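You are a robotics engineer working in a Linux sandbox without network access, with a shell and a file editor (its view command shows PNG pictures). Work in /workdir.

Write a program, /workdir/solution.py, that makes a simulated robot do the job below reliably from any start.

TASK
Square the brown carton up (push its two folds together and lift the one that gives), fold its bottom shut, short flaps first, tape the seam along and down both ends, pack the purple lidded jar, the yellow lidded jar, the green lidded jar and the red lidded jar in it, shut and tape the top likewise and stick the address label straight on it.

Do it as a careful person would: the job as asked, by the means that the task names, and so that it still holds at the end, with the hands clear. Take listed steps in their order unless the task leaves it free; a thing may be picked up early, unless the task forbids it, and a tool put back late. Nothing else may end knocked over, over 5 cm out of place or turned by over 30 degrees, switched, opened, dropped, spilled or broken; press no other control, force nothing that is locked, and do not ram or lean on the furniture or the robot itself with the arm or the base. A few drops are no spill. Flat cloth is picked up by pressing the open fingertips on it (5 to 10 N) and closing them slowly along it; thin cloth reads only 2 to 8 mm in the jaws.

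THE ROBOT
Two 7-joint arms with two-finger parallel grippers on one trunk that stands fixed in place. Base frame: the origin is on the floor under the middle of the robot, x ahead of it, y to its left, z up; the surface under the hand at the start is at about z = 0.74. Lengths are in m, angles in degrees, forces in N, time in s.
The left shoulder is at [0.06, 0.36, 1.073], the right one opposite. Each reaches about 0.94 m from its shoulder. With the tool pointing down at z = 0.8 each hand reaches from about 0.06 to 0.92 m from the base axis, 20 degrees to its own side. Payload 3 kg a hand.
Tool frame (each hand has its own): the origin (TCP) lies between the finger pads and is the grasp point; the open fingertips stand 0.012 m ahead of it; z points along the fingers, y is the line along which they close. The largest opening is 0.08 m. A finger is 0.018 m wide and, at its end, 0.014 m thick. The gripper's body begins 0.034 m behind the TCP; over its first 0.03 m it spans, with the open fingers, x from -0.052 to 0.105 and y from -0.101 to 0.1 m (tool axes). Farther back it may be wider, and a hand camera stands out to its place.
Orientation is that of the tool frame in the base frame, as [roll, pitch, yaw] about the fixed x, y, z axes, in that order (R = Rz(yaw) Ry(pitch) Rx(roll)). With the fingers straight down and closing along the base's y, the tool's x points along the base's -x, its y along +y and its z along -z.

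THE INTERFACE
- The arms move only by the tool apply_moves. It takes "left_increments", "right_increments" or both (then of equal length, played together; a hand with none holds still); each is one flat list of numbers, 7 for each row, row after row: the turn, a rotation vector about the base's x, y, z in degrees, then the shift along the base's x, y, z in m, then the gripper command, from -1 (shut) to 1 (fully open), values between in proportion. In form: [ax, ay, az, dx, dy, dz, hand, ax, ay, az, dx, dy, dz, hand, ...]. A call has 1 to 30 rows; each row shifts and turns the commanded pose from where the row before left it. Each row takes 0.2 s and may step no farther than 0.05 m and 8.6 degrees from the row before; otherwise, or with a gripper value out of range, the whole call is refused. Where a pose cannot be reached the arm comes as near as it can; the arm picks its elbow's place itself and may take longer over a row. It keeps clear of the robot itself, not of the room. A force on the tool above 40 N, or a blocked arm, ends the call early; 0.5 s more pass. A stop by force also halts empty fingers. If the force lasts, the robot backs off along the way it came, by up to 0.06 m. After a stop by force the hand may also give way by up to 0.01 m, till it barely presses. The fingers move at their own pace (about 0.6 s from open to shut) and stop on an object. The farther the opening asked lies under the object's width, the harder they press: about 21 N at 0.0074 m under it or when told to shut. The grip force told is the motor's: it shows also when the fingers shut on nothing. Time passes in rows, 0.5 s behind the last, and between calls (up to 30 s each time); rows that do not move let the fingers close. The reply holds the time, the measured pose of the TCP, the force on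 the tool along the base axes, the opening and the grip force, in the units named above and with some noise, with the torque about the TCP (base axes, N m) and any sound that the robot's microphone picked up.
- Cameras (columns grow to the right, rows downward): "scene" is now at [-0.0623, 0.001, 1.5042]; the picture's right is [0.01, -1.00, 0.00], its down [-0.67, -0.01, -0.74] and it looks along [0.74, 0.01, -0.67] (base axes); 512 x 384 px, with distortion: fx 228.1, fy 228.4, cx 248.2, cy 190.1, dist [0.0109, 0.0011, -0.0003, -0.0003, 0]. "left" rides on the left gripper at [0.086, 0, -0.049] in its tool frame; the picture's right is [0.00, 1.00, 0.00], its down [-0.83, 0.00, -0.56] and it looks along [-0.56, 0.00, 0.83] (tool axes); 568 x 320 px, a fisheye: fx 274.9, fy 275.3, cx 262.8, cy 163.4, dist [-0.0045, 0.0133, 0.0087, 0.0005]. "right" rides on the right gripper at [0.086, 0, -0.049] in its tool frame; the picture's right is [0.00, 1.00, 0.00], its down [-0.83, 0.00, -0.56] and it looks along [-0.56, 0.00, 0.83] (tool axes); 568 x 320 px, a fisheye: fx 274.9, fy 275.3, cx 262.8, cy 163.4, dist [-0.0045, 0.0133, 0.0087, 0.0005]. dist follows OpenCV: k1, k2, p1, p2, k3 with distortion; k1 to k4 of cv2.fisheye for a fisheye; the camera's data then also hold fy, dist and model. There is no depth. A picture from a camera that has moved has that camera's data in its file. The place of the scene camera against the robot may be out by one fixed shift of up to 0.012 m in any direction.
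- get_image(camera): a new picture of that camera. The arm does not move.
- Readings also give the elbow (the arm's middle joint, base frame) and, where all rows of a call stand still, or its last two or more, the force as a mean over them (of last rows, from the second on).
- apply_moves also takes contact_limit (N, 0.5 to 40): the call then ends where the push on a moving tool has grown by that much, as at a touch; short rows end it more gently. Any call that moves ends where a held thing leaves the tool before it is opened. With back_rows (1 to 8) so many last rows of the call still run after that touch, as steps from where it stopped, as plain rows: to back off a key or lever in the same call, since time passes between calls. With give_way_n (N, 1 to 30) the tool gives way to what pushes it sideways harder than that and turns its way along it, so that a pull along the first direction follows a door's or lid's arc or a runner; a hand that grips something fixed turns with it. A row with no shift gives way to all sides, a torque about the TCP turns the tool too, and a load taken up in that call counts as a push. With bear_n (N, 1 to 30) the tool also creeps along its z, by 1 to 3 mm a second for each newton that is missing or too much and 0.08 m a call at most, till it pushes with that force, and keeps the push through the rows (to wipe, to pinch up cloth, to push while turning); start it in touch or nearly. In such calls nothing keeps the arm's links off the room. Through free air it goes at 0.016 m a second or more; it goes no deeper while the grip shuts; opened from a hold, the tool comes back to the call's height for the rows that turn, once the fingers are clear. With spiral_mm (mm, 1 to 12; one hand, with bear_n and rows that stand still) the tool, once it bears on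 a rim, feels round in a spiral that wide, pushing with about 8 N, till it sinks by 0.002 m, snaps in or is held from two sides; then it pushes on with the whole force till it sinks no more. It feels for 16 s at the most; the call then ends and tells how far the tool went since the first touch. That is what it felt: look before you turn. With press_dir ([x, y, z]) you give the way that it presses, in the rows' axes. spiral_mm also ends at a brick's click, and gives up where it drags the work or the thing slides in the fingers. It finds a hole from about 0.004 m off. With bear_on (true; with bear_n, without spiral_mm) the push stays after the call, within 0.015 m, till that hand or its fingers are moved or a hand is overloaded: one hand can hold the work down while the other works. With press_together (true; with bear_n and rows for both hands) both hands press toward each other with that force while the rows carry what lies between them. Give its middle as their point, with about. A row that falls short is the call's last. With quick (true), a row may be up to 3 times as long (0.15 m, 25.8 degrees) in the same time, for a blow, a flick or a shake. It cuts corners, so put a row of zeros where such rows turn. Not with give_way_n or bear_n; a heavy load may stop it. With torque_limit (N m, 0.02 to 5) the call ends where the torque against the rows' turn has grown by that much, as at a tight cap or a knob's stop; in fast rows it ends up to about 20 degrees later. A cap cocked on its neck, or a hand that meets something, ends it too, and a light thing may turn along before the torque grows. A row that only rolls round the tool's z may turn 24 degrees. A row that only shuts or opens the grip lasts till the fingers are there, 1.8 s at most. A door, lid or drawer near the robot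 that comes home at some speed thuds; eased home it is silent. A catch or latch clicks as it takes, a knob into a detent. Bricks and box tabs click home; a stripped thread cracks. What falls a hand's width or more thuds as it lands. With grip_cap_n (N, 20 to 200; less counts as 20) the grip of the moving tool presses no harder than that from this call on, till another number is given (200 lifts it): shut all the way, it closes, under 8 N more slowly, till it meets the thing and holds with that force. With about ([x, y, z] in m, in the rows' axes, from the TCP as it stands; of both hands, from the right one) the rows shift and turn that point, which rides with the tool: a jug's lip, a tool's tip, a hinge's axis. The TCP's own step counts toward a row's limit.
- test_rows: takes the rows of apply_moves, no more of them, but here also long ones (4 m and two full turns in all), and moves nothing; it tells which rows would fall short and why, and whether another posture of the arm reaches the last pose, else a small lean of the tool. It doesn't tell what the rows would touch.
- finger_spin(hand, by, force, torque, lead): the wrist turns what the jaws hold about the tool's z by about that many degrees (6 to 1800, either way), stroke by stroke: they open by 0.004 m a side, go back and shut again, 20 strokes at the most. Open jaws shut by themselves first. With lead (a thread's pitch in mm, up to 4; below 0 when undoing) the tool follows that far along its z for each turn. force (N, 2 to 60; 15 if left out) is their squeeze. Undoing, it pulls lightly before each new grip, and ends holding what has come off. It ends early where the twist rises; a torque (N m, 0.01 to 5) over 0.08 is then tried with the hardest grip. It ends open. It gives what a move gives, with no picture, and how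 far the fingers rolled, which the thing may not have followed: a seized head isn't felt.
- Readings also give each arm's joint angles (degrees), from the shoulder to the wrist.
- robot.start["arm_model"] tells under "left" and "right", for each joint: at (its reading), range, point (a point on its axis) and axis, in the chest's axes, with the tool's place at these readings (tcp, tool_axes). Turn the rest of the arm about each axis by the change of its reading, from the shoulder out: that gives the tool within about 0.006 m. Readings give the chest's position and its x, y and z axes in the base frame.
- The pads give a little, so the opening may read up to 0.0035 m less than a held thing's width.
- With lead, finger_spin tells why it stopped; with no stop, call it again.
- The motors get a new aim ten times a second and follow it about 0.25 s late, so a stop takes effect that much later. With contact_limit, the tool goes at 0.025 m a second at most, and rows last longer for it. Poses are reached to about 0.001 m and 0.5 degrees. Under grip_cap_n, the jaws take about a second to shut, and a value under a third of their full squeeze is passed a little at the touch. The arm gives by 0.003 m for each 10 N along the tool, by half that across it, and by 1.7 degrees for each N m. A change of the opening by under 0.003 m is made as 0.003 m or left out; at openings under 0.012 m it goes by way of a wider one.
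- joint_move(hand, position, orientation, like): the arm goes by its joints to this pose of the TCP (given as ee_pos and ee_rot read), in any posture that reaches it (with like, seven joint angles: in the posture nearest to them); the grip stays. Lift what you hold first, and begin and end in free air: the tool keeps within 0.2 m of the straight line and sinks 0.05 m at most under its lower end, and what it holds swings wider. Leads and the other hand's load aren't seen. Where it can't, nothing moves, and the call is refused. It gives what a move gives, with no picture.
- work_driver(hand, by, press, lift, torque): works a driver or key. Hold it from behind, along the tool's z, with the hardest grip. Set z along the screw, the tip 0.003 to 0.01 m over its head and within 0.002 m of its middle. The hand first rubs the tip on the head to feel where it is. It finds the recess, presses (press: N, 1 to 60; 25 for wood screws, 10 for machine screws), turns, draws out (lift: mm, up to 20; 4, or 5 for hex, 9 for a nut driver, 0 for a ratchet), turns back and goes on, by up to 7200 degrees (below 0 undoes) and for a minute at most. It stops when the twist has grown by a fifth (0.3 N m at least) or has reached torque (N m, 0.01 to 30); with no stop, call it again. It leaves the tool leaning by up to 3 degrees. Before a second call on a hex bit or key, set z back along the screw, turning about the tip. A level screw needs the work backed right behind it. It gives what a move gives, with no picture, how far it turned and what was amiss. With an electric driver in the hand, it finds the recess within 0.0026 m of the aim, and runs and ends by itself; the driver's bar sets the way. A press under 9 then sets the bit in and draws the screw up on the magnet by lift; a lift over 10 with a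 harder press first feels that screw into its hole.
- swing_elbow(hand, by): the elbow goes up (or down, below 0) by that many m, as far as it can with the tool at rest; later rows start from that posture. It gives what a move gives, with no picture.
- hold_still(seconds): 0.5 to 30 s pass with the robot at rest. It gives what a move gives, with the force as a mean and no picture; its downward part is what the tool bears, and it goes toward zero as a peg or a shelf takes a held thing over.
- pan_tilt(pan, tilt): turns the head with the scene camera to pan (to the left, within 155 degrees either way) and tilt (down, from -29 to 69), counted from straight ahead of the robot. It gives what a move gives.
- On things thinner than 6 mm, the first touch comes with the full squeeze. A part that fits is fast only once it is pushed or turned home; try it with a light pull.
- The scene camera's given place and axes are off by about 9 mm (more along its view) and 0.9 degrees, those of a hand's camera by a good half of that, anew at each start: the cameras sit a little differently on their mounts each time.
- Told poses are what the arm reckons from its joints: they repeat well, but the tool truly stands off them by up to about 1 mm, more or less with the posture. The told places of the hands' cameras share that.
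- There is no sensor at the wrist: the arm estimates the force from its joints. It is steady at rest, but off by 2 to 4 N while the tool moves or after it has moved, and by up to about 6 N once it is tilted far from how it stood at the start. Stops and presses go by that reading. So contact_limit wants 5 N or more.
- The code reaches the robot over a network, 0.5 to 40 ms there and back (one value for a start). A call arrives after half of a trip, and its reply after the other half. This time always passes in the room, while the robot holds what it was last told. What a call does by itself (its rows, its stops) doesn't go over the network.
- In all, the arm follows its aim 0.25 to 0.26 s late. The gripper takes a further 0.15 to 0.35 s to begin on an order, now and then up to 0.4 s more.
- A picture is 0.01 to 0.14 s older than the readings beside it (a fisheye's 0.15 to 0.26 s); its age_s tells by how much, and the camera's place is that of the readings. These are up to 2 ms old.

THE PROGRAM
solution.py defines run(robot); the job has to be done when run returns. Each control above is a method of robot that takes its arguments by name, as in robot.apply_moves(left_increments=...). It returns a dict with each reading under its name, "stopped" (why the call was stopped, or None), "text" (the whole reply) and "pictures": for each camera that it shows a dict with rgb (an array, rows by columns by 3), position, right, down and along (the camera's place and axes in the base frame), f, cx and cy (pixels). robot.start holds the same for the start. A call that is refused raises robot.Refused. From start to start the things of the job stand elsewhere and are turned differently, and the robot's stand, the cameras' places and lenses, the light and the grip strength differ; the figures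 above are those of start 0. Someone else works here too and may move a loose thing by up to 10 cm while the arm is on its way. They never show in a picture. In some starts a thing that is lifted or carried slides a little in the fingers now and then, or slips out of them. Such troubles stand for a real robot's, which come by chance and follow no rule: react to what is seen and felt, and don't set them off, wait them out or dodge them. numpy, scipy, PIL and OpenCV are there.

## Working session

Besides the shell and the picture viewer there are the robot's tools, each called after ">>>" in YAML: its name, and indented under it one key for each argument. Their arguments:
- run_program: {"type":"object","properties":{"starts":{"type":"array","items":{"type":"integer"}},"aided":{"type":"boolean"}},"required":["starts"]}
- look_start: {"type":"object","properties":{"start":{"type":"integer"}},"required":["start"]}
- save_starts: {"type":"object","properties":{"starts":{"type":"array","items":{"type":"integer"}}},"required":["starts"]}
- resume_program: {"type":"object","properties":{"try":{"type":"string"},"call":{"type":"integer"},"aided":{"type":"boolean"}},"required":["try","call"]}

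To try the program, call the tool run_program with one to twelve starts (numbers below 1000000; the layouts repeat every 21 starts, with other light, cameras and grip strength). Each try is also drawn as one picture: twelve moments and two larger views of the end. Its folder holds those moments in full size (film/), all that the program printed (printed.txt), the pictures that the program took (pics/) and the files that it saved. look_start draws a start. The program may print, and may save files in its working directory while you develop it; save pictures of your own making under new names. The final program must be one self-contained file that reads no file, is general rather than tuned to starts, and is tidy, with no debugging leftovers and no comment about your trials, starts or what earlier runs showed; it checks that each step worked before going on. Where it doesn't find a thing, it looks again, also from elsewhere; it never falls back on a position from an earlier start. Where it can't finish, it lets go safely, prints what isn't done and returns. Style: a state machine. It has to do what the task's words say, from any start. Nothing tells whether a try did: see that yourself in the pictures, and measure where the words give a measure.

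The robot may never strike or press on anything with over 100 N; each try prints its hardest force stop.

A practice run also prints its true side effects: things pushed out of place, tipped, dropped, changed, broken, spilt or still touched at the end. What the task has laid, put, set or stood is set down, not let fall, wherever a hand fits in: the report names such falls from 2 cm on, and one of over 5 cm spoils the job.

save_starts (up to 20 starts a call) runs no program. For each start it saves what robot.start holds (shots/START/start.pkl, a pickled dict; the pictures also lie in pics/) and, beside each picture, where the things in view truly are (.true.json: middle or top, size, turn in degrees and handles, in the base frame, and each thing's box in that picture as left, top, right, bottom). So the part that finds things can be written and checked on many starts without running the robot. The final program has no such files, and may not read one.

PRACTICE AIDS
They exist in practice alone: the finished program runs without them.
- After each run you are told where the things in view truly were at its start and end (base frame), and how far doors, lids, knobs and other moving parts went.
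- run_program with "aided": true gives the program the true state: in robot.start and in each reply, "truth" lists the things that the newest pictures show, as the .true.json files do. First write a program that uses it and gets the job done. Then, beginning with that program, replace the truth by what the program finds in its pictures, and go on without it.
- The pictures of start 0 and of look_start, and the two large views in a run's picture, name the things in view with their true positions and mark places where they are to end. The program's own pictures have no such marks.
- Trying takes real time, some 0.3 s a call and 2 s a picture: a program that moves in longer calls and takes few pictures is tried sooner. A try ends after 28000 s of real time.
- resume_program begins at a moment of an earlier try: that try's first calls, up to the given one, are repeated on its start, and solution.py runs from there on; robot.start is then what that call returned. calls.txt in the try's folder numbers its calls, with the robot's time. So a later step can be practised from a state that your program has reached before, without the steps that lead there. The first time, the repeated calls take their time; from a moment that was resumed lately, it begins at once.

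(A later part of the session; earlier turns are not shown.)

```bash
cd /workdir; mkdir -p tmp tools; cat > tools/starts.py <<'E'
import pickle,json,numpy as np,cv2
for s in range(24):
    T={}
    for c in ('scene','right','left'):
        for t in json.load(open(f'shots/{s}/pics/000_{c}.true.json'))['things']: T[t['name']]=t
    d=pickle.load(open(f'shots/{s}/start.pkl','rb'))
    print('---',s,d['right_ee_pos'],d['left_ee_pos'],d['head pan, tilt'])
    for n,t in sorted(T.items()):
        if 'flap' in n and 'back bottom' not in n: continue
        print('   ',n,t.get('centre',t.get('top')),t.get('size'),t.get('yaw'),t.get('handles',''),t.get('pivot',''),t.get('now',''),t.get('foot_top_z',''))
ims=[cv2.cvtColor(pickle.load(open(f'shots/{s}/start.pkl','rb'))['pictures']['scene']['rgb'],cv2.COLOR_RGB2BGR)[90:270,100:420] for s in range(24)]
for k in range(2):
    cv2.imwrite(f'tmp/m{k}.png',cv2.resize(np.vstack([np.hstack(ims[k*12+i*3:k*12+i*3+3]) for i in range(4)]),None,fx=2,fy=2,interpolation=cv2.INTER_CUBIC))
E
python3 tools/starts.py
```

```text
--- 0 [0.6052, -0.2292, 1.0917] [0.3304, 0.6808, 1.0552] [0.6, 42.3]
    address label [0.826, -0.281, 0.815] [0.076, 0.114, 0.0] -85.0    [0.814, 0.816]
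    brown carton [0.713, 0.023, 0.742] [0.19, 0.101, 0.004] -82.0    [0.74, 0.743]
    brown carton back bottom flap [0.646, -0.127, 0.751] None None [[0.623, -0.161, 0.751]] [0.681, -0.122, 0.751] 0.0 
    brown carton back wall [0.732, -0.115, 0.751] None None  [0.744, -0.209, 0.749] 178.0 
    brown carton inside [0.669, 0.017, 0.813] [0.178, 0.128] -82.0    
    green lidded jar [0.857, 0.283, 0.782] [0.052, 0.052, 0.064] -90.0    [0.75, 0.814]
    label feeder [0.852, -0.278, 0.777] [0.12, 0.118, 0.075] -85.0    [0.74, 0.815]
    purple lidded jar [0.771, 0.291, 0.782] [0.052, 0.052, 0.064] -103.0    [0.75, 0.814]
    red lidded jar [0.849, 0.193, 0.782] [0.052, 0.052, 0.064] -107.0    [0.75, 0.814]
    red tape gun [0.762, -0.451, 0.769] [0.307, 0.125, 0.058] 14.0 [[0.675, -0.491, 0.769]]   [0.74, 0.798]
    yellow lidded jar [0.763, 0.201, 0.782] [0.052, 0.052, 0.064] -85.0    [0.75, 0.814]
--- 1 [0.5135, -0.1951, 1.0247] [0.3328, 0.6791, 1.0581] [2.6, 41.9]
    address label [0.849, -0.3, 0.815] [0.076, 0.114, 0.0] -83.0    [0.814, 0.816]
    brown carton [0.724, 0.006, 0.742] [0.19, 0.101, 0.004] -105.0    [0.74, 0.743]
    brown carton back bottom flap [0.605, -0.108, 0.751] None None [[0.571, -0.13, 0.751]] [0.639, -0.117, 0.751] 0.0 
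    brown carton back wall [0.688, -0.13, 0.751] None None  [0.664, -0.222, 0.749] 178.0 
    brown carton inside [0.681, 0.017, 0.813] [0.178, 0.128] -105.0    
    brown carton left wall [0.73, 0.03, 0.748] None None  [0.712, -0.038, 0.749] 2.0 
    green lidded jar [0.848, 0.29, 0.782] [0.052, 0.052, 0.064] -85.0    [0.75, 0.814]
    purple lidded jar [0.762, 0.29, 0.782] [0.052, 0.052, 0.064] -98.0    [0.75, 0.814]
    red lidded jar [0.848, 0.2, 0.782] [0.052, 0.052, 0.064] -102.0    [0.75, 0.814]
    red tape gun [0.746, -0.44, 0.769] [0.307, 0.125, 0.058] 14.0 [[0.66, -0.48, 0.769]]   [0.74, 0.798]
    yellow lidded jar [0.762, 0.2, 0.782] [0.052, 0.052, 0.064] -80.0    [0.75, 0.814]
--- 2 [0.5745, -0.2275, 1.0252] [0.6071, 0.3382, 1.0397] [17.0, 34.3]
    address label [0.851, -0.284, 0.815] [0.076, 0.114, 0.0] -87.0    [0.814, 0.816]
    brown carton [0.735, 0.008, 0.742] [0.19, 0.101, 0.004] -83.0    [0.74, 0.743]
    brown carton back bottom flap [0.665, -0.141, 0.751] None None [[0.642, -0.174, 0.751]] [0.701, -0.137, 0.751] 0.0 
    brown carton back wall [0.751, -0.131, 0.751] None None  [0.762, -0.225, 0.749] 178.0 
    brown carton inside [0.691, 0.003, 0.813] [0.178, 0.128] -83.0    
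    brown carton left wall [0.732, 0.033, 0.748] None None  [0.74, -0.036, 0.749] 2.0 
    green lidded jar [0.836, 0.303, 0.782] [0.052, 0.052, 0.064] -74.0    [0.75, 0.814]
    label feeder [0.877, -0.283, 0.777] [0.12, 0.118, 0.075] -87.0    [0.74, 0.815]
    parcel board [0.803, 0.251, 0.745] [0.19, 0.17, 0.01] -79.0    [0.74, 0.75]
    purple lidded jar [0.752, 0.287, 0.782] [0.052, 0.052, 0.064] -87.0    [0.75, 0.814]
    red lidded jar [0.854, 0.215, 0.782] [0.052, 0.052, 0.064] -91.0    [0.75, 0.814]
    red tape gun [0.737, -0.429, 0.769] [0.307, 0.125, 0.058] 11.0 [[0.648, -0.464, 0.769]]   [0.74, 0.798]
    yellow lidded jar [0.769, 0.199, 0.782] [0.052, 0.052, 0.064] -69.0    [0.75, 0.814]
--- 3 [0.6773, -0.1442, 1.0605] [0.3325, 0.6795, 1.0424] [3.0, 43.2]
    address label [0.848, -0.295, 0.815] [0.076, 0.114, 0.0] -93.0    [0.814, 0.816]
    brown carton [0.722, -0.006, 0.742] [0.19, 0.101, 0.004] -103.0    [0.74, 0.743]
    brown carton back bottom flap [0.606, -0.123, 0.751] None None [[0.572, -0.146, 0.751]] [0.64, -0.131, 0.751] 0.0 
    brown carton back wall [0.69, -0.142, 0.751] None None  [0.668, -0.235, 0.749] 178.0 
    brown carton inside [0.678, 0.004, 0.813] [0.178, 0.128] -103.0    
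    brown carton left wall [0.727, 0.018, 0.748] None None  [0.711, -0.05, 0.749] 2.0 
    green lidded jar [0.832, 0.306, 0.782] [0.052, 0.052, 0.064] -72.0    [0.75, 0.814]
    purple lidded jar [0.748, 0.287, 0.782] [0.052, 0.052, 0.064] -85.0    [0.75, 0.814]
    red lidded jar [0.852, 0.218, 0.782] [0.052, 0.052, 0.064] -89.0    [0.75, 0.814]
    yellow lidded jar [0.768, 0.199, 0.782] [0.052, 0.052, 0.064] -67.0    [0.75, 0.814]
--- 4 [0.5762, -0.1579, 1.0155] [0.4665, 0.2915, 1.0875] [1.2, 43.1]
    address label [0.828, -0.273, 0.815] [0.076, 0.114, 0.0] -88.0    [0.814, 0.816]
    brown carton back bottom flap [0.604, -0.091, 0.751] None None [[0.573, -0.117, 0.751]] [0.64, -0.096, 0.751] 0.0 
    brown carton back wall [0.69, -0.104, 0.751] None None  [0.675, -0.198, 0.749] 178.0 
    brown carton inside [0.667, 0.041, 0.813] [0.178, 0.128] -99.0    
    brown carton left wall [0.715, 0.059, 0.748] None None  [0.704, -0.01, 0.749] 2.0 
    green lidded jar [0.842, 0.293, 0.782] [0.052, 0.052, 0.064] -85.0    [0.75, 0.814]
    label feeder [0.854, -0.272, 0.777] [0.12, 0.118, 0.075] -88.0    [0.74, 0.815]
    purple lidded jar [0.756, 0.294, 0.782] [0.052, 0.052, 0.064] -98.0    [0.75, 0.814]
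    red lidded jar [0.842, 0.203, 0.782] [0.052, 0.052, 0.064] -102.0    [0.75, 0.814]
    red tape gun [0.75, -0.452, 0.769] [0.307, 0.125, 0.058] 12.0 [[0.662, -0.488, 0.769]]   [0.74, 0.798]
    yellow lidded jar [0.756, 0.204, 0.782] [0.052, 0.052, 0.064] -80.0    [0.75, 0.814]
--- 5 [0.5908, -0.2079, 1.0044] [0.4229, 0.2991, 1.0275] [4.8, 42.6]
    address label [0.834, -0.285, 0.815] [0.076, 0.114, 0.0] -82.0    [0.814, 0.816]
    brown carton [0.723, 0.013, 0.742] [0.19, 0.101, 0.004] -83.0    [0.74, 0.743]
    brown carton back bottom flap [0.655, -0.136, 0.751] None None [[0.631, -0.17, 0.751]] [0.69, -0.132, 0.751] 0.0 
    brown carton back wall [0.74, -0.126, 0.751] None None  [0.752, -0.22, 0.749] 178.0 
    brown carton inside [0.679, 0.008, 0.813] [0.178, 0.128] -83.0    
    brown carton left wall [0.72, 0.038, 0.748] None None  [0.729, -0.031, 0.749] 2.0 
    green lidded jar [0.851, 0.292, 0.782] [0.052, 0.052, 0.064] -90.0    [0.75, 0.814]
    label feeder [0.859, -0.282, 0.777] [0.12, 0.118, 0.075] -82.0    [0.74, 0.815]
    purple lidded jar [0.765, 0.3, 0.782] [0.052, 0.052, 0.064] -103.0    [0.75, 0.814]
    red lidded jar [0.842, 0.202, 0.782] [0.052, 0.052, 0.064] -107.0    [0.75, 0.814]
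    red tape gun [0.745, -0.425, 0.769] [0.307, 0.125, 0.058] 10.0 [[0.656, -0.458, 0.769]]   [0.74, 0.798]
    yellow lidded jar [0.757, 0.21, 0.782] [0.052, 0.052, 0.064] -85.0    [0.75, 0.814]
--- 6 [0.6275, -0.1975, 1.0535] [0.5001, 0.3498, 1.0506] [-1.2, 41.2]
    address label [0.825, -0.29, 0.815] [0.076, 0.114, 0.0] -83.0    [0.814, 0.816]
    brown carton [0.711, 0.029, 0.742] [0.19, 0.101, 0.004] -89.0    [0.74, 0.743]
    brown carton back bottom flap [0.627, -0.112, 0.751] None None [[0.6, -0.143, 0.751]] [0.663, -0.112, 0.751] 0.0 
    brown carton back wall [0.713, -0.111, 0.751] None None  [0.715, -0.206, 0.749] 178.0 
    brown carton inside [0.667, 0.028, 0.813] [0.178, 0.128] -89.0    
    brown carton left wall [0.711, 0.054, 0.748] None None  [0.712, -0.016, 0.749] 2.0 
    green lidded jar [0.865, 0.286, 0.782] [0.052, 0.052, 0.064] -88.0    [0.75, 0.814]
    label feeder [0.851, -0.287, 0.777] [0.12, 0.118, 0.075] -83.0    [0.74, 0.815]
    purple lidded jar [0.779, 0.29, 0.782] [0.052, 0.052, 0.064] -101.0    [0.75, 0.814]
    red lidded jar [0.861, 0.196, 0.782] [0.052, 0.052, 0.064] -105.0    [0.75, 0.814]
    red tape gun [0.762, -0.463, 0.769] [0.307, 0.125, 0.058] 17.0 [[0.678, -0.506, 0.769]]   [0.74, 0.798]
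    yellow lidded jar [0.775, 0.2, 0.782] [0.052, 0.052, 0.064] -83.0    [0.75, 0.814]
--- 7 [0.5785, -0.1431, 1.0458] [0.5841, 0.3383, 1.0342] [0.0, 41.2]
    address label [0.83, -0.277, 0.815] [0.076, 0.114, 0.0] -90.0    [0.814, 0.816]
    brown carton [0.74, 0.024, 0.742] [0.19, 0.101, 0.004] -95.0    [0.74, 0.743]
    brown carton back bottom flap [0.642, -0.109, 0.751] None None [[0.613, -0.137, 0.751]] [0.678, -0.112, 0.751] 0.0 
    brown carton back wall [0.729, -0.116, 0.751] None None  [0.721, -0.21, 0.749] 178.0 
    brown carton inside [0.695, 0.027, 0.813] [0.178, 0.128] -95.0    
    brown carton left wall [0.742, 0.049, 0.748] None None  [0.736, -0.021, 0.749] 2.0 
    green lidded jar [0.848, 0.283, 0.782] [0.052, 0.052, 0.064] -87.0    [0.75, 0.814]
    label feeder [0.856, -0.277, 0.777] [0.12, 0.118, 0.075] -90.0    [0.74, 0.815]
    parcel board [0.804, 0.24, 0.745] [0.19, 0.17, 0.01] -92.0    [0.74, 0.75]
    purple lidded jar [0.762, 0.287, 0.782] [0.052, 0.052, 0.064] -100.0    [0.75, 0.814]
    red lidded jar [0.845, 0.194, 0.782] [0.052, 0.052, 0.064] -104.0    [0.75, 0.814]
    yellow lidded jar [0.759, 0.197, 0.782] [0.052, 0.052, 0.064] -82.0    [0.75, 0.814]
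--- 8 [0.5667, -0.0982, 0.9946] [0.3258, 0.6851, 1.054] [-1.6, 41.9]
    address label [0.836, -0.275, 0.815] [0.076, 0.114, 0.0] -99.0    [0.814, 0.816]
    brown carton [0.711, 0.019, 0.742] [0.19, 0.101, 0.004] -85.0    [0.74, 0.743]
    brown carton back bottom flap [0.636, -0.127, 0.751] None None [[0.611, -0.16, 0.751]] [0.671, -0.125, 0.751] 0.0 
    brown carton back wall [0.722, -0.121, 0.751] None None  [0.729, -0.215, 0.749] 178.0 
    brown carton inside [0.666, 0.015, 0.813] [0.178, 0.128] -85.0    
    brown carton left wall [0.709, 0.044, 0.748] None None  [0.714, -0.026, 0.749] 2.0 
    green lidded jar [0.846, 0.314, 0.782] [0.052, 0.052, 0.064] -83.0    [0.75, 0.814]
    label feeder [0.861, -0.279, 0.777] [0.12, 0.118, 0.075] -99.0    [0.74, 0.815]
    purple lidded jar [0.76, 0.311, 0.782] [0.052, 0.052, 0.064] -96.0    [0.75, 0.814]
    red lidded jar [0.85, 0.224, 0.782] [0.052, 0.052, 0.064] -100.0    [0.75, 0.814]
    yellow lidded jar [0.764, 0.221, 0.782] [0.052, 0.052, 0.064] -78.0    [0.75, 0.814]
--- 9 [0.5322, -0.1519, 1.0543] [0.4987, 0.3003, 1.0506] [2.8, 42.8]
    address label [0.818, -0.289, 0.815] [0.076, 0.114, 0.0] -99.0    [0.814, 0.816]
    brown carton [0.727, 0.029, 0.742] [0.19, 0.101, 0.004] -88.0    [0.74, 0.743]
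    brown carton back bottom flap [0.646, -0.114, 0.751] None None [[0.62, -0.145, 0.751]] [0.682, -0.112, 0.751] 0.0 
    brown carton back wall [0.732, -0.111, 0.751] None None  [0.736, -0.206, 0.749] 178.0 
    brown carton inside [0.683, 0.028, 0.813] [0.178, 0.128] -88.0    
    brown carton left wall [0.726, 0.054, 0.748] None None  [0.729, -0.016, 0.749] 2.0 
    green lidded jar [0.846, 0.315, 0.782] [0.052, 0.052, 0.064] -83.0    [0.75, 0.814]
    label feeder [0.844, -0.293, 0.777] [0.12, 0.118, 0.075] -99.0    [0.74, 0.815]
    parcel board [0.804, 0.269, 0.745] [0.19, 0.17, 0.01] -88.0    [0.74, 0.75]
    purple lidded jar [0.76, 0.312, 0.782] [0.052, 0.052, 0.064] -96.0    [0.75, 0.814]
    red lidded jar [0.849, 0.225, 0.782] [0.052, 0.052, 0.064] -100.0    [0.75, 0.814]
    yellow lidded jar [0.763, 0.222, 0.782] [0.052, 0.052, 0.064] -78.0    [0.75, 0.814]
--- 10 [0.4975, -0.1991, 0.9969] [0.5937, 0.3012, 1.0247] [1.7, 43.0]
    address label [0.852, -0.276, 0.815] [0.076, 0.114, 0.0] -87.0    [0.814, 0.816]
    brown carton [0.712, 0.002, 0.742] [0.19, 0.101, 0.004] -111.0    [0.74, 0.743]
    brown carton back bottom flap [0.581, -0.098, 0.751] None None [[0.545, -0.117, 0.751]] [0.615, -0.11, 0.751] 0.0 
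    brown carton back wall [0.662, -0.128, 0.751] None None  [0.628, -0.217, 0.749] 178.0 
    brown carton inside [0.67, 0.018, 0.813] [0.178, 0.128] -111.0    
    brown carton left wall [0.721, 0.026, 0.748] None None  [0.696, -0.04, 0.749] 2.0 
    green lidded jar [0.858, 0.283, 0.782] [0.052, 0.052, 0.064] -87.0    [0.75, 0.814]
    parcel board [0.813, 0.24, 0.745] [0.19, 0.17, 0.01] -92.0    [0.74, 0.75]
    purple lidded jar [0.772, 0.286, 0.782] [0.052, 0.052, 0.064] -100.0    [0.75, 0.814]
    red lidded jar [0.855, 0.193, 0.782] [0.052, 0.052, 0.064] -104.0    [0.75, 0.814]
    red tape gun [0.746, -0.448, 0.769] [0.307, 0.125, 0.058] 20.0 [[0.663, -0.496, 0.769]]   [0.74, 0.798]
    yellow lidded jar [0.769, 0.196, 0.782] [0.052, 0.052, 0.064] -82.0    [0.75, 0.814]
--- 11 [0.5787, -0.2287, 1.0394] [0.486, 0.2532, 1.0824] [0.5, 36.0]
    address label [0.822, -0.276, 0.815] [0.076, 0.114, 0.0] -92.0    [0.814, 0.816]
    brown carton [0.742, 0.018, 0.742] [0.19, 0.101, 0.004] -88.0    [0.74, 0.743]
    brown carton back bottom flap [0.661, -0.125, 0.751] None None [[0.635, -0.157, 0.751]] [0.697, -0.124, 0.751] 0.0 
    brown carton back wall [0.747, -0.122, 0.751] None None  [0.751, -0.217, 0.749] 178.0 
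    brown carton inside [0.697, 0.016, 0.813] [0.178, 0.128] -88.0    
    brown carton left wall [0.741, 0.043, 0.748] None None  [0.743, -0.027, 0.749] 2.0 
    green lidded jar [0.846, 0.282, 0.782] [0.052, 0.052, 0.064] -87.0    [0.75, 0.814]
    label feeder [0.848, -0.277, 0.777] [0.12, 0.118, 0.075] -92.0    [0.74, 0.815]
    purple lidded jar [0.761, 0.285, 0.782] [0.052, 0.052, 0.064] -100.0    [0.75, 0.814]
    red lidded jar [0.843, 0.192, 0.782] [0.052, 0.052, 0.064] -104.0    [0.75, 0.814]
    red tape gun [0.756, -0.464, 0.769] [0.307, 0.125, 0.058] 3.0 [[0.664, -0.485, 0.769]]   [0.74, 0.798]
    yellow lidded jar [0.757, 0.195, 0.782] [0.052, 0.052, 0.064] -82.0    [0.75, 0.814]
--- 12 [0.552, -0.1279, 1.0278] [0.4814, 0.2698, 1.0919] [-2.9, 36.3]
    address label [0.84, -0.289, 0.815] [0.076, 0.114, 0.0] -95.0    [0.814, 0.816]
    brown carton back bottom flap [0.646, -0.131, 0.751] None None [[0.619, -0.161, 0.751]] [0.682, -0.131, 0.751] 0.0 
    brown carton back wall [0.733, -0.132, 0.751] None None  [0.731, -0.227, 0.749] 178.0 
    brown carton inside [0.691, 0.008, 0.813] [0.178, 0.128] -91.0    
    brown carton left wall [0.736, 0.033, 0.748] None None  [0.735, -0.037, 0.749] 2.0 
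    green lidded jar [0.862, 0.288, 0.782] [0.052, 0.052, 0.064] -103.0    [0.75, 0.814]
    label feeder [0.866, -0.291, 0.777] [0.12, 0.118, 0.075] -95.0    [0.74, 0.815]
    purple lidded jar [0.78, 0.314, 0.782] [0.052, 0.052, 0.064] -116.0    [0.75, 0.814]
    red lidded jar [0.834, 0.202, 0.782] [0.052, 0.052, 0.064] -120.0    [0.75, 0.814]
    red tape gun [0.745, -0.425, 0.769] [0.307, 0.125, 0.058] 10.0 [[0.656, -0.458, 0.769]]   [0.74, 0.798]
    yellow lidded jar [0.752, 0.229, 0.782] [0.052, 0.052, 0.064] -98.0    [0.75, 0.814]
--- 13 [0.5699, -0.1025, 1.0827] [0.501, 0.3512, 1.0786] [1.3, 41.2]
    address label [0.834, -0.292, 0.815] [0.076, 0.114, 0.0] -90.0    [0.814, 0.816]
    brown carton [0.724, 0.005, 0.742] [0.19, 0.101, 0.004] -101.0    [0.74, 0.743]
    brown carton back bottom flap [0.613, -0.116, 0.751] None None [[0.58, -0.141, 0.751]] [0.648, -0.123, 0.751] 0.0 
    brown carton back wall [0.698, -0.132, 0.751] None None  [0.68, -0.225, 0.749] 178.0 
    brown carton inside [0.68, 0.014, 0.813] [0.178, 0.128] -101.0    
    brown carton left wall [0.729, 0.03, 0.748] None None  [0.715, -0.039, 0.749] 2.0 
    green lidded jar [0.848, 0.29, 0.782] [0.052, 0.052, 0.064] -102.0    [0.75, 0.814]
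    purple lidded jar [0.766, 0.316, 0.782] [0.052, 0.052, 0.064] -115.0    [0.75, 0.814]
    red lidded jar [0.821, 0.204, 0.782] [0.052, 0.052, 0.064] -119.0    [0.75, 0.814]
    yellow lidded jar [0.739, 0.23, 0.782] [0.052, 0.052, 0.064] -97.0    [0.75, 0.814]
--- 14 [0.6647, -0.1272, 1.004] [0.625, 0.3135, 1.0231] [4.2, 42.4]
    address label [0.85, -0.278, 0.815] [0.076, 0.114, 0.0] -96.0    [0.814, 0.816]
    brown carton [0.728, 0.019, 0.742] [0.19, 0.101, 0.004] -101.0    [0.74, 0.743]
    brown carton back bottom flap [0.615, -0.101, 0.751] None None [[0.582, -0.126, 0.751]] [0.65, -0.108, 0.751] 0.0 
    brown carton back wall [0.7, -0.118, 0.751] None None  [0.681, -0.212, 0.749] 178.0 
    brown carton inside [0.684, 0.028, 0.813] [0.178, 0.128] -101.0    
    brown carton left wall [0.733, 0.043, 0.748] None None  [0.719, -0.025, 0.749] 2.0 
    green lidded jar [0.848, 0.29, 0.782] [0.052, 0.052, 0.064] -85.0    [0.75, 0.814]
    parcel board [0.805, 0.245, 0.745] [0.19, 0.17, 0.01] -90.0    [0.74, 0.75]
    purple lidded jar [0.762, 0.29, 0.782] [0.052, 0.052, 0.064] -98.0    [0.75, 0.814]
    red lidded jar [0.848, 0.2, 0.782] [0.052, 0.052, 0.064] -102.0    [0.75, 0.814]
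    yellow lidded jar [0.762, 0.2, 0.782] [0.052, 0.052, 0.064] -80.0    [0.75, 0.814]
--- 15 [0.5713, -0.1598, 1.0355] [0.5588, 0.3292, 1.0049] [10.5, 34.4]
    address label [0.852, -0.296, 0.815] [0.076, 0.114, 0.0] -89.0    [0.814, 0.816]
    brown carton [0.723, 0.021, 0.742] [0.19, 0.101, 0.004] -97.0    [0.74, 0.743]
    brown carton back bottom flap [0.619, -0.106, 0.751] None None [[0.588, -0.133, 0.751]] [0.654, -0.111, 0.751] 0.0 
    brown carton back wall [0.704, -0.117, 0.751] None None  [0.692, -0.212, 0.749] 178.0 
    brown carton inside [0.678, 0.027, 0.813] [0.178, 0.128] -97.0    
    brown carton left wall [0.726, 0.046, 0.748] None None  [0.717, -0.023, 0.749] 2.0 
    green lidded jar [0.84, 0.3, 0.782] [0.052, 0.052, 0.064] -75.0    [0.75, 0.814]
    parcel board [0.806, 0.248, 0.745] [0.19, 0.17, 0.01] -80.0    [0.74, 0.75]
    purple lidded jar [0.756, 0.284, 0.782] [0.052, 0.052, 0.064] -88.0    [0.75, 0.814]
    red lidded jar [0.857, 0.211, 0.782] [0.052, 0.052, 0.064] -92.0    [0.75, 0.814]
    yellow lidded jar [0.772, 0.195, 0.782] [0.052, 0.052, 0.064] -70.0    [0.75, 0.814]
--- 16 [0.6087, -0.1263, 0.9864] [0.4759, 0.2854, 1.0744] [0.2, 41.5]
    address label [0.832, -0.296, 0.815] [0.076, 0.114, 0.0] -81.0    [0.814, 0.816]
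    brown carton back bottom flap [0.591, -0.063, 0.751] None None [[0.556, -0.084, 0.751]] [0.625, -0.074, 0.751] 0.0 
    brown carton back wall [0.674, -0.09, 0.751] None None  [0.645, -0.18, 0.749] 178.0 
    brown carton inside [0.674, 0.057, 0.813] [0.178, 0.128] -108.0    
    brown carton left wall [0.724, 0.068, 0.748] None None  [0.703, 0.001, 0.749] 2.0 
    green lidded jar [0.853, 0.307, 0.782] [0.052, 0.052, 0.064] -87.0    [0.75, 0.814]
    label feeder [0.858, -0.292, 0.777] [0.12, 0.118, 0.075] -81.0    [0.74, 0.815]
    purple lidded jar [0.767, 0.31, 0.782] [0.052, 0.052, 0.064] -100.0    [0.75, 0.814]
    red lidded jar [0.85, 0.217, 0.782] [0.052, 0.052, 0.064] -104.0    [0.75, 0.814]
    red tape gun [0.761, -0.471, 0.769] [0.307, 0.125, 0.058] 7.0 [[0.67, -0.5, 0.769]]   [0.74, 0.798]
    yellow lidded jar [0.764, 0.22, 0.782] [0.052, 0.052, 0.064] -82.0    [0.75, 0.814]
--- 17 [0.5399, -0.1052, 1.0207] [0.5924, 0.3515, 1.0209] [1.8, 41.4]
    address label [0.843, -0.29, 0.815] [0.076, 0.114, 0.0] -88.0    [0.814, 0.816]
    brown carton [0.74, -0.002, 0.742] [0.19, 0.101, 0.004] -104.0    [0.74, 0.743]
    brown carton back bottom flap [0.623, -0.117, 0.751] None None [[0.589, -0.141, 0.751]] [0.657, -0.126, 0.751] 0.0 
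    brown carton back wall [0.707, -0.138, 0.751] None None  [0.684, -0.23, 0.749] 178.0 
    brown carton inside [0.696, 0.009, 0.813] [0.178, 0.128] -104.0    
    brown carton left wall [0.745, 0.023, 0.748] None None  [0.729, -0.045, 0.749] 2.0 
    green lidded jar [0.843, 0.293, 0.782] [0.052, 0.052, 0.064] -84.0    [0.75, 0.814]
    parcel board [0.801, 0.247, 0.745] [0.19, 0.17, 0.01] -89.0    [0.74, 0.75]
    purple lidded jar [0.757, 0.291, 0.782] [0.052, 0.052, 0.064] -97.0    [0.75, 0.814]
    red lidded jar [0.844, 0.203, 0.782] [0.052, 0.052, 0.064] -101.0    [0.75, 0.814]
    yellow lidded jar [0.759, 0.201, 0.782] [0.052, 0.052, 0.064] -79.0    [0.75, 0.814]
--- 18 [0.6086, -0.1526, 1.0535] [0.4963, 0.2888, 1.0322] [-0.8, 41.1]
    address label [0.841, -0.3, 0.815] [0.076, 0.114, 0.0] -84.0    [0.814, 0.816]
    brown carton [0.729, 0.015, 0.742] [0.19, 0.101, 0.004] -96.0    [0.74, 0.743]
    brown carton back bottom flap [0.63, -0.115, 0.751] None None [[0.599, -0.143, 0.751]] [0.665, -0.119, 0.751] 0.0 
    brown carton back wall [0.716, -0.124, 0.751] None None  [0.706, -0.218, 0.749] 178.0 
    brown carton inside [0.685, 0.02, 0.813] [0.178, 0.128] -96.0    
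    brown carton left wall [0.732, 0.04, 0.748] None None  [0.725, -0.029, 0.749] 2.0 
    green lidded jar [0.848, 0.29, 0.782] [0.052, 0.052, 0.064] -85.0    [0.75, 0.814]
    label feeder [0.867, -0.297, 0.777] [0.12, 0.118, 0.075] -84.0    [0.74, 0.815]
    purple lidded jar [0.762, 0.29, 0.782] [0.052, 0.052, 0.064] -98.0    [0.75, 0.814]
    red lidded jar [0.848, 0.2, 0.782] [0.052, 0.052, 0.064] -102.0    [0.75, 0.814]
    yellow lidded jar [0.762, 0.2, 0.782] [0.052, 0.052, 0.064] -80.0    [0.75, 0.814]
--- 19 [0.5332, -0.1882, 1.0869] [0.5757, 0.3713, 1.0927] [0.8, 33.2]
    address label [0.859, -0.31, 0.815] [0.076, 0.114, 0.0] -90.0    [0.814, 0.816]
    brown carton [0.75, 0.02, 0.742] [0.19, 0.101, 0.004] -90.0    [0.74, 0.743]
    brown carton back bottom flap [0.664, -0.12, 0.751] None None [[0.636, -0.151, 0.751]] [0.699, -0.12, 0.751] 0.0 
    brown carton back wall [0.75, -0.12, 0.751] None None  [0.75, -0.215, 0.749] 178.0 
    brown carton inside [0.705, 0.02, 0.813] [0.178, 0.128] -90.0    
    green lidded jar [0.848, 0.29, 0.782] [0.052, 0.052, 0.064] -85.0    [0.75, 0.814]
    parcel board [0.805, 0.245, 0.745] [0.19, 0.17, 0.01] -90.0    [0.74, 0.75]
    purple lidded jar [0.762, 0.29, 0.782] [0.052, 0.052, 0.064] -98.0    [0.75, 0.814]
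    red lidded jar [0.848, 0.2, 0.782] [0.052, 0.052, 0.064] -102.0    [0.75, 0.814]
    yellow lidded jar [0.762, 0.2, 0.782] [0.052, 0.052, 0.064] -80.0    [0.75, 0.814]
--- 20 [0.5056, -0.1137, 0.9972] [0.3321, 0.6791, 1.0329] [-0.1, 41.0]
    address label [0.859, -0.31, 0.815] [0.076, 0.114, 0.0] -90.0    [0.814, 0.816]
    brown carton [0.75, 0.02, 0.742] [0.19, 0.101, 0.004] -90.0    [0.74, 0.743]
    brown carton back bottom flap [0.664, -0.12, 0.751] None None [[0.636, -0.151, 0.751]] [0.699, -0.12, 0.751] 0.0 
    brown carton back wall [0.75, -0.12, 0.751] None None  [0.75, -0.215, 0.749] 178.0 
    brown carton inside [0.705, 0.02, 0.813] [0.178, 0.128] -90.0    
    brown carton left wall [0.75, 0.045, 0.748] None None  [0.75, -0.025, 0.749] 2.0 
    green lidded jar [0.848, 0.29, 0.782] [0.052, 0.052, 0.064] -85.0    [0.75, 0.814]
    purple lidded jar [0.762, 0.29, 0.782] [0.052, 0.052, 0.064] -98.0    [0.75, 0.814]
    red lidded jar [0.848, 0.2, 0.782] [0.052, 0.052, 0.064] -102.0    [0.75, 0.814]
    yellow lidded jar [0.762, 0.2, 0.782] [0.052, 0.052, 0.064] -80.0    [0.75, 0.814]
--- 21 [0.4959, -0.1584, 1.0305] [0.4302, 0.2974, 1.091] [0.5, 42.3]
    address label [0.826, -0.281, 0.815] [0.076, 0.114, 0.0] -85.0    [0.814, 0.816]
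    brown carton [0.713, 0.023, 0.742] [0.19, 0.101, 0.004] -82.0    [0.74, 0.743]
    brown carton back bottom flap [0.646, -0.127, 0.751] None None [[0.623, -0.161, 0.751]] [0.681, -0.122, 0.751] 0.0 
    brown carton back wall [0.732, -0.115, 0.751] None None  [0.744, -0.209, 0.749] 178.0 
    brown carton inside [0.669, 0.017, 0.813] [0.178, 0.128] -82.0    
    brown carton left wall [0.71, 0.048, 0.748] None None  [0.719, -0.021, 0.749] 2.0 
    green lidded jar [0.857, 0.283, 0.782] [0.052, 0.052, 0.064] -90.0    [0.75, 0.814]
    purple lidded jar [0.771, 0.291, 0.782] [0.052, 0.052, 0.064] -103.0    [0.75, 0.814]
    red lidded jar [0.849, 0.193, 0.782] [0.052, 0.052, 0.064] -107.0    [0.75, 0.814]
    yellow lidded jar [0.763, 0.201, 0.782] [0.052, 0.052, 0.064] -85.0    [0.75, 0.814]
--- 22 [0.52, -0.177, 1.0005] [0.4643, 0.2744, 1.0697] [-1.5, 42.2]
    address label [0.849, -0.3, 0.815] [0.076, 0.114, 0.0] -83.0    [0.814, 0.816]
    brown carton back bottom flap [0.605, -0.108, 0.751] None None [[0.571, -0.13, 0.751]] [0.639, -0.117, 0.751] 0.0 
    brown carton back wall [0.688, -0.13, 0.751] None None  [0.664, -0.222, 0.749] 178.0 
    brown carton inside [0.681, 0.017, 0.813] [0.178, 0.128] -105.0    
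    brown carton left wall [0.73, 0.03, 0.748] None None  [0.712, -0.038, 0.749] 2.0 
    green lidded jar [0.848, 0.29, 0.782] [0.052, 0.052, 0.064] -85.0    [0.75, 0.814]
    purple lidded jar [0.762, 0.29, 0.782] [0.052, 0.052, 0.064] -98.0    [0.75, 0.814]
    red lidded jar [0.848, 0.2, 0.782] [0.052, 0.052, 0.064] -102.0    [0.75, 0.814]
    red tape gun [0.746, -0.44, 0.769] [0.307, 0.125, 0.058] 14.0 [[0.66, -0.48, 0.769]]   [0.74, 0.798]
    yellow lidded jar [0.762, 0.2, 0.782] [0.052, 0.052, 0.064] -80.0    [0.75, 0.814]
--- 23 [0.6632, -0.1253, 1.02] [0.3313, 0.6806, 0.9911] [3.6, 42.4]
    address label [0.851, -0.284, 0.815] [0.076, 0.114, 0.0] -87.0    [0.814, 0.816]
    brown carton [0.735, 0.008, 0.742] [0.19, 0.101, 0.004] -83.0    [0.74, 0.743]
    brown carton back bottom flap [0.665, -0.141, 0.751] None None [[0.642, -0.174, 0.751]] [0.701, -0.137, 0.751] 0.0 
    brown carton back wall [0.751, -0.131, 0.751] None None  [0.762, -0.225, 0.749] 178.0 
    brown carton inside [0.691, 0.003, 0.813] [0.178, 0.128] -83.0    
    brown carton left wall [0.732, 0.033, 0.748] None None  [0.74, -0.036, 0.749] 2.0 
    green lidded jar [0.836, 0.303, 0.782] [0.052, 0.052, 0.064] -74.0    [0.75, 0.814]
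    purple lidded jar [0.752, 0.287, 0.782] [0.052, 0.052, 0.064] -87.0    [0.75, 0.814]
    red lidded jar [0.854, 0.215, 0.782] [0.052, 0.052, 0.064] -91.0    [0.75, 0.814]
    yellow lidded jar [0.769, 0.199, 0.782] [0.052, 0.052, 0.064] -69.0    [0.75, 0.814]
```

View /workdir/tmp/m0.png

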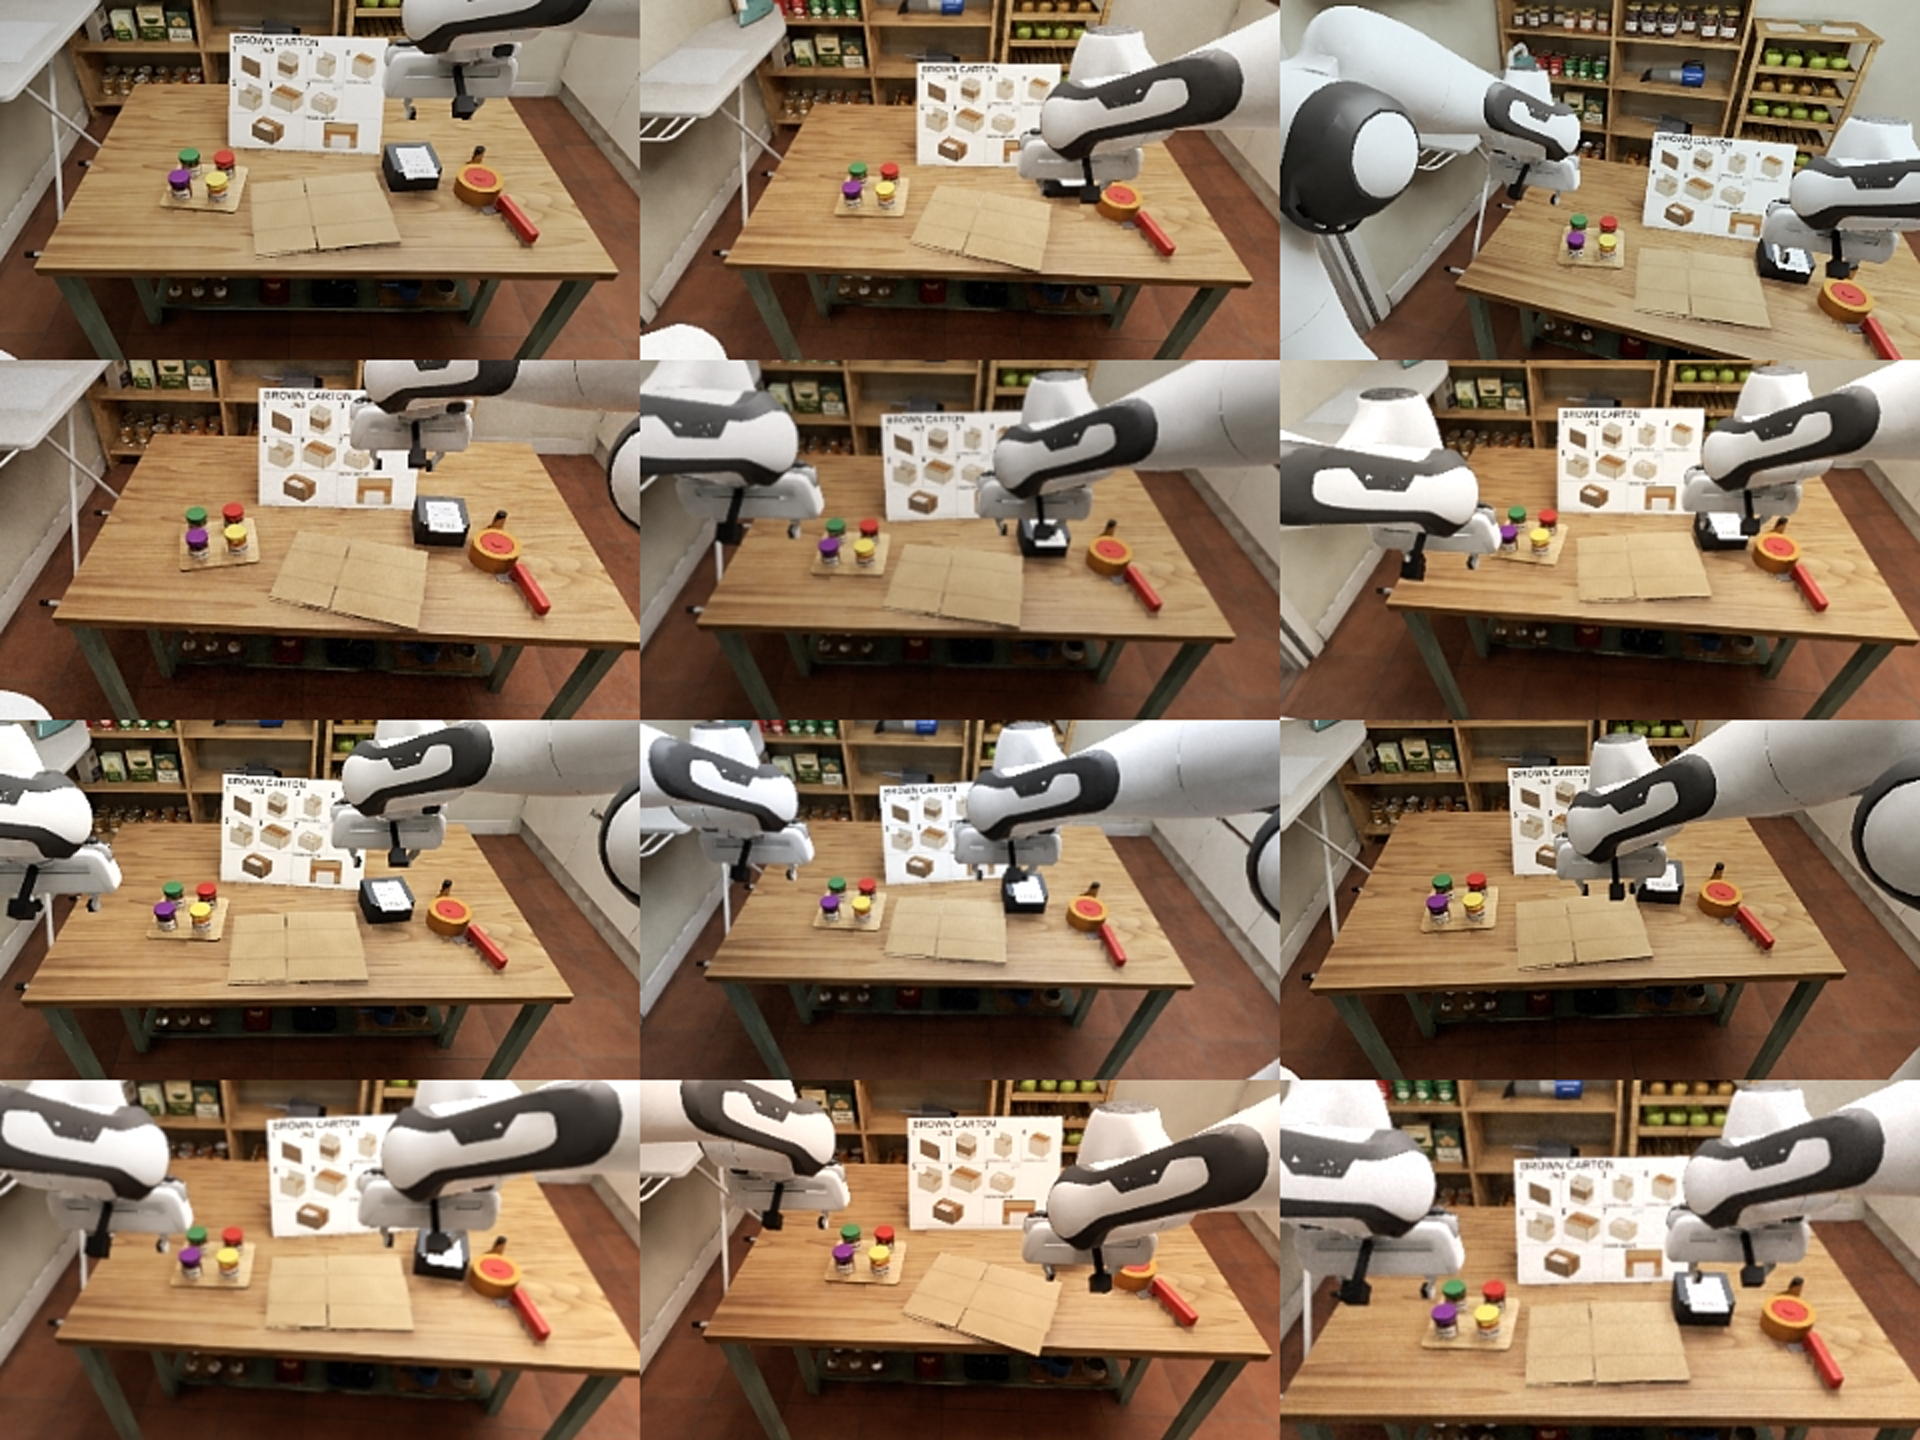

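```bash
cd /workdir; cat > tools/lib0.py <<'E'
import math, json
import numpy as np, cv2
from scipy.spatial.transform import Rotation as Rot

def V(*a): return np.array(a, float)
def unit(v): v=np.asarray(v,float); return v/np.linalg.norm(v)
def rot(axis, deg): return Rot.from_rotvec(unit(axis)*math.radians(deg)).as_matrix()
X,Y,Z=np.eye(3)
def frame(z, x):
    z=unit(z); x=unit(np.asarray(x,float)-z*np.dot(x,z)); return np.column_stack([x,np.cross(z,x),z])
DOWN=frame(-Z,-X)

class Bot:
    def __init__(s, robot):
        s.r=robot; s.last=robot.start; s.truth=robot.start.get('truth')
        s.grip={h:min(1,max(-1,robot.start[h+'_finger_gap']/0.04-1)) for h in('left','right')}
        for h in s.grip:
            if robot.start[h+'_gripper_force']>5: s.grip[h]=-1
        s.cmd={}
        s.sync()
    def sync(s,hands=('left','right')):
        for h in hands: s.cmd[h]=s.pose(h)
    def pose(s,h): return V(*s.last[h+'_ee_pos']), Rot.from_euler('xyz',s.last[h+'_ee_rot'],degrees=True).as_matrix()
    def force(s,h): return V(*s.last[h+'_wrist_force'])
    def take(s,r):
        s.last={**s.last,**r}
        if r.get('truth'): s.truth=r['truth']
        return r
    def go(s,left=None,right=None,step=0.04,turn=7,**kw):
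        """left/right: list of (pos,R,grip) waypoints; None entries keep."""
        ways={h:w for h,w in(('left',left),('right',right)) if w}
        ways={h:([w] if isinstance(w,tuple) else w) for h,w in ways.items()}
        n=max(len(w) for w in ways.values())
        rows={h:[] for h in ways}; cur={h:(*s.cmd[h],s.grip[h]) for h in ways}
        for i in range(n):
            seg={}; k=1
            for h,w in ways.items():
                t=w[i] if i<len(w) else (None,None,None)
                t=tuple(t)+(None,)*(3-len(t))
                t=tuple(c if a is None else a for a,c in zip(t,cur[h]))
                d=t[0]-cur[h][0]; rv=Rot.from_matrix(t[1]@cur[h][1].T).as_rotvec(degrees=True)
                k=max(k,math.ceil(np.linalg.norm(d)/step-1e-6),math.ceil(np.linalg.norm(rv)/turn-1e-6)); seg[h]=(d,rv,t)
            for h,(d,rv,t) in seg.items():
                rows[h]+=[[*(rv/k),*(d/k),t[2]]]*k; cur[h]=t
        N=len(next(iter(rows.values())))
        for a in range(0,N,30):
            r=s.take(s.r.apply_moves(**{h+'_increments':[float(x) for row in rows[h][a:a+30] for x in row] for h in rows},**kw))
            if r['stopped']:
                print('STOP',r['stopped']); s.sync(ways)
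                for h in ways: s.grip[h]=cur[h][2]
                return r
        for h in ways:
            s.cmd[h]=cur[h][:2]; s.grip[h]=cur[h][2]
            e=np.linalg.norm(s.pose(h)[0]-s.cmd[h][0])
            if e>0.004: print('off',h,round(e,4),r['text'][:0])
        return r
    def pic(s,c):
        r=s.take(s.r.get_image(camera=c)); return r['pictures'][c]
    def show(s,tag=''):
        l=s.last
        print(tag,'t',l['time'],*[f"\n   {h}: {l[h+'_ee_pos']} {l[h+'_ee_rot']} F{l[h+'_wrist_force']} gap {l[h+'_finger_gap']} gf {l[h+'_gripper_force']} q{l[h+'_joint angles']}" for h in('left','right')])

CAM_P=V(0.086,0,-0.049); CAM_A=unit([-0.5623,0,0.8269]); CAM_D=unit([-0.8269,0,-0.5623])
def look_from(eye,target,down):
    """tool pose that puts the hand camera at eye, looking at target, with the picture's down about `down`"""
    a=unit(target-eye); d=unit(down-a*np.dot(a,down)); r=np.cross(d,a)
    R=np.column_stack([r,d,a])@np.column_stack([Y,CAM_D,CAM_A]).T
    return eye-R@CAM_P,R
E
cat > tools/mk.sh <<'E'
#!/bin/bash
# mk.sh exp.py : builds solution.py from the lib and an experiment
cat tools/lib0.py "$@" > solution.py
E
chmod +x tools/mk.sh; mkdir -p exp; cat > exp/e1.py <<'E'
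def run(robot):
    b=Bot(robot)
    b.go(right=(V(0.55,-0.2,1.05),DOWN))
    for y,z in((0.04,0.92),(-0.12,0.92),(-0.05,0.86)):
        r=b.go(right=look_from(V(0.76,y,z+0.06),V(0.98,y,z-0.04),Z)); print(r['text']); print(list(r['pictures']))
        b.pic('right')
    b.go(right=(V(0.65,-0.2,1.05),DOWN))
    b.go(right=look_from(V(0.70,-0.47,0.96),V(0.75,-0.46,0.77),X)); b.pic('right')
    b.go(right=look_from(V(0.79,-0.45,0.92),V(0.83,-0.44,0.77),X)); b.pic('right')
    b.go(right=(V(0.65,-0.3,1.0),DOWN))
    b.go(right=look_from(V(0.69,-0.28,0.92),V(0.84,-0.28,0.80),X)); b.pic('right')
    b.go(right=(V(0.65,-0.2,1.05),DOWN))
    b.go(right=look_from(V(0.46,-0.06,0.88),V(0.62,-0.06,0.75),X)); b.pic('right')
    b.go(right=(V(0.55,-0.4,1.05),DOWN))
    b.pic('scene')
E
tools/mk.sh exp/e1.py
```

```text
(no output)
```

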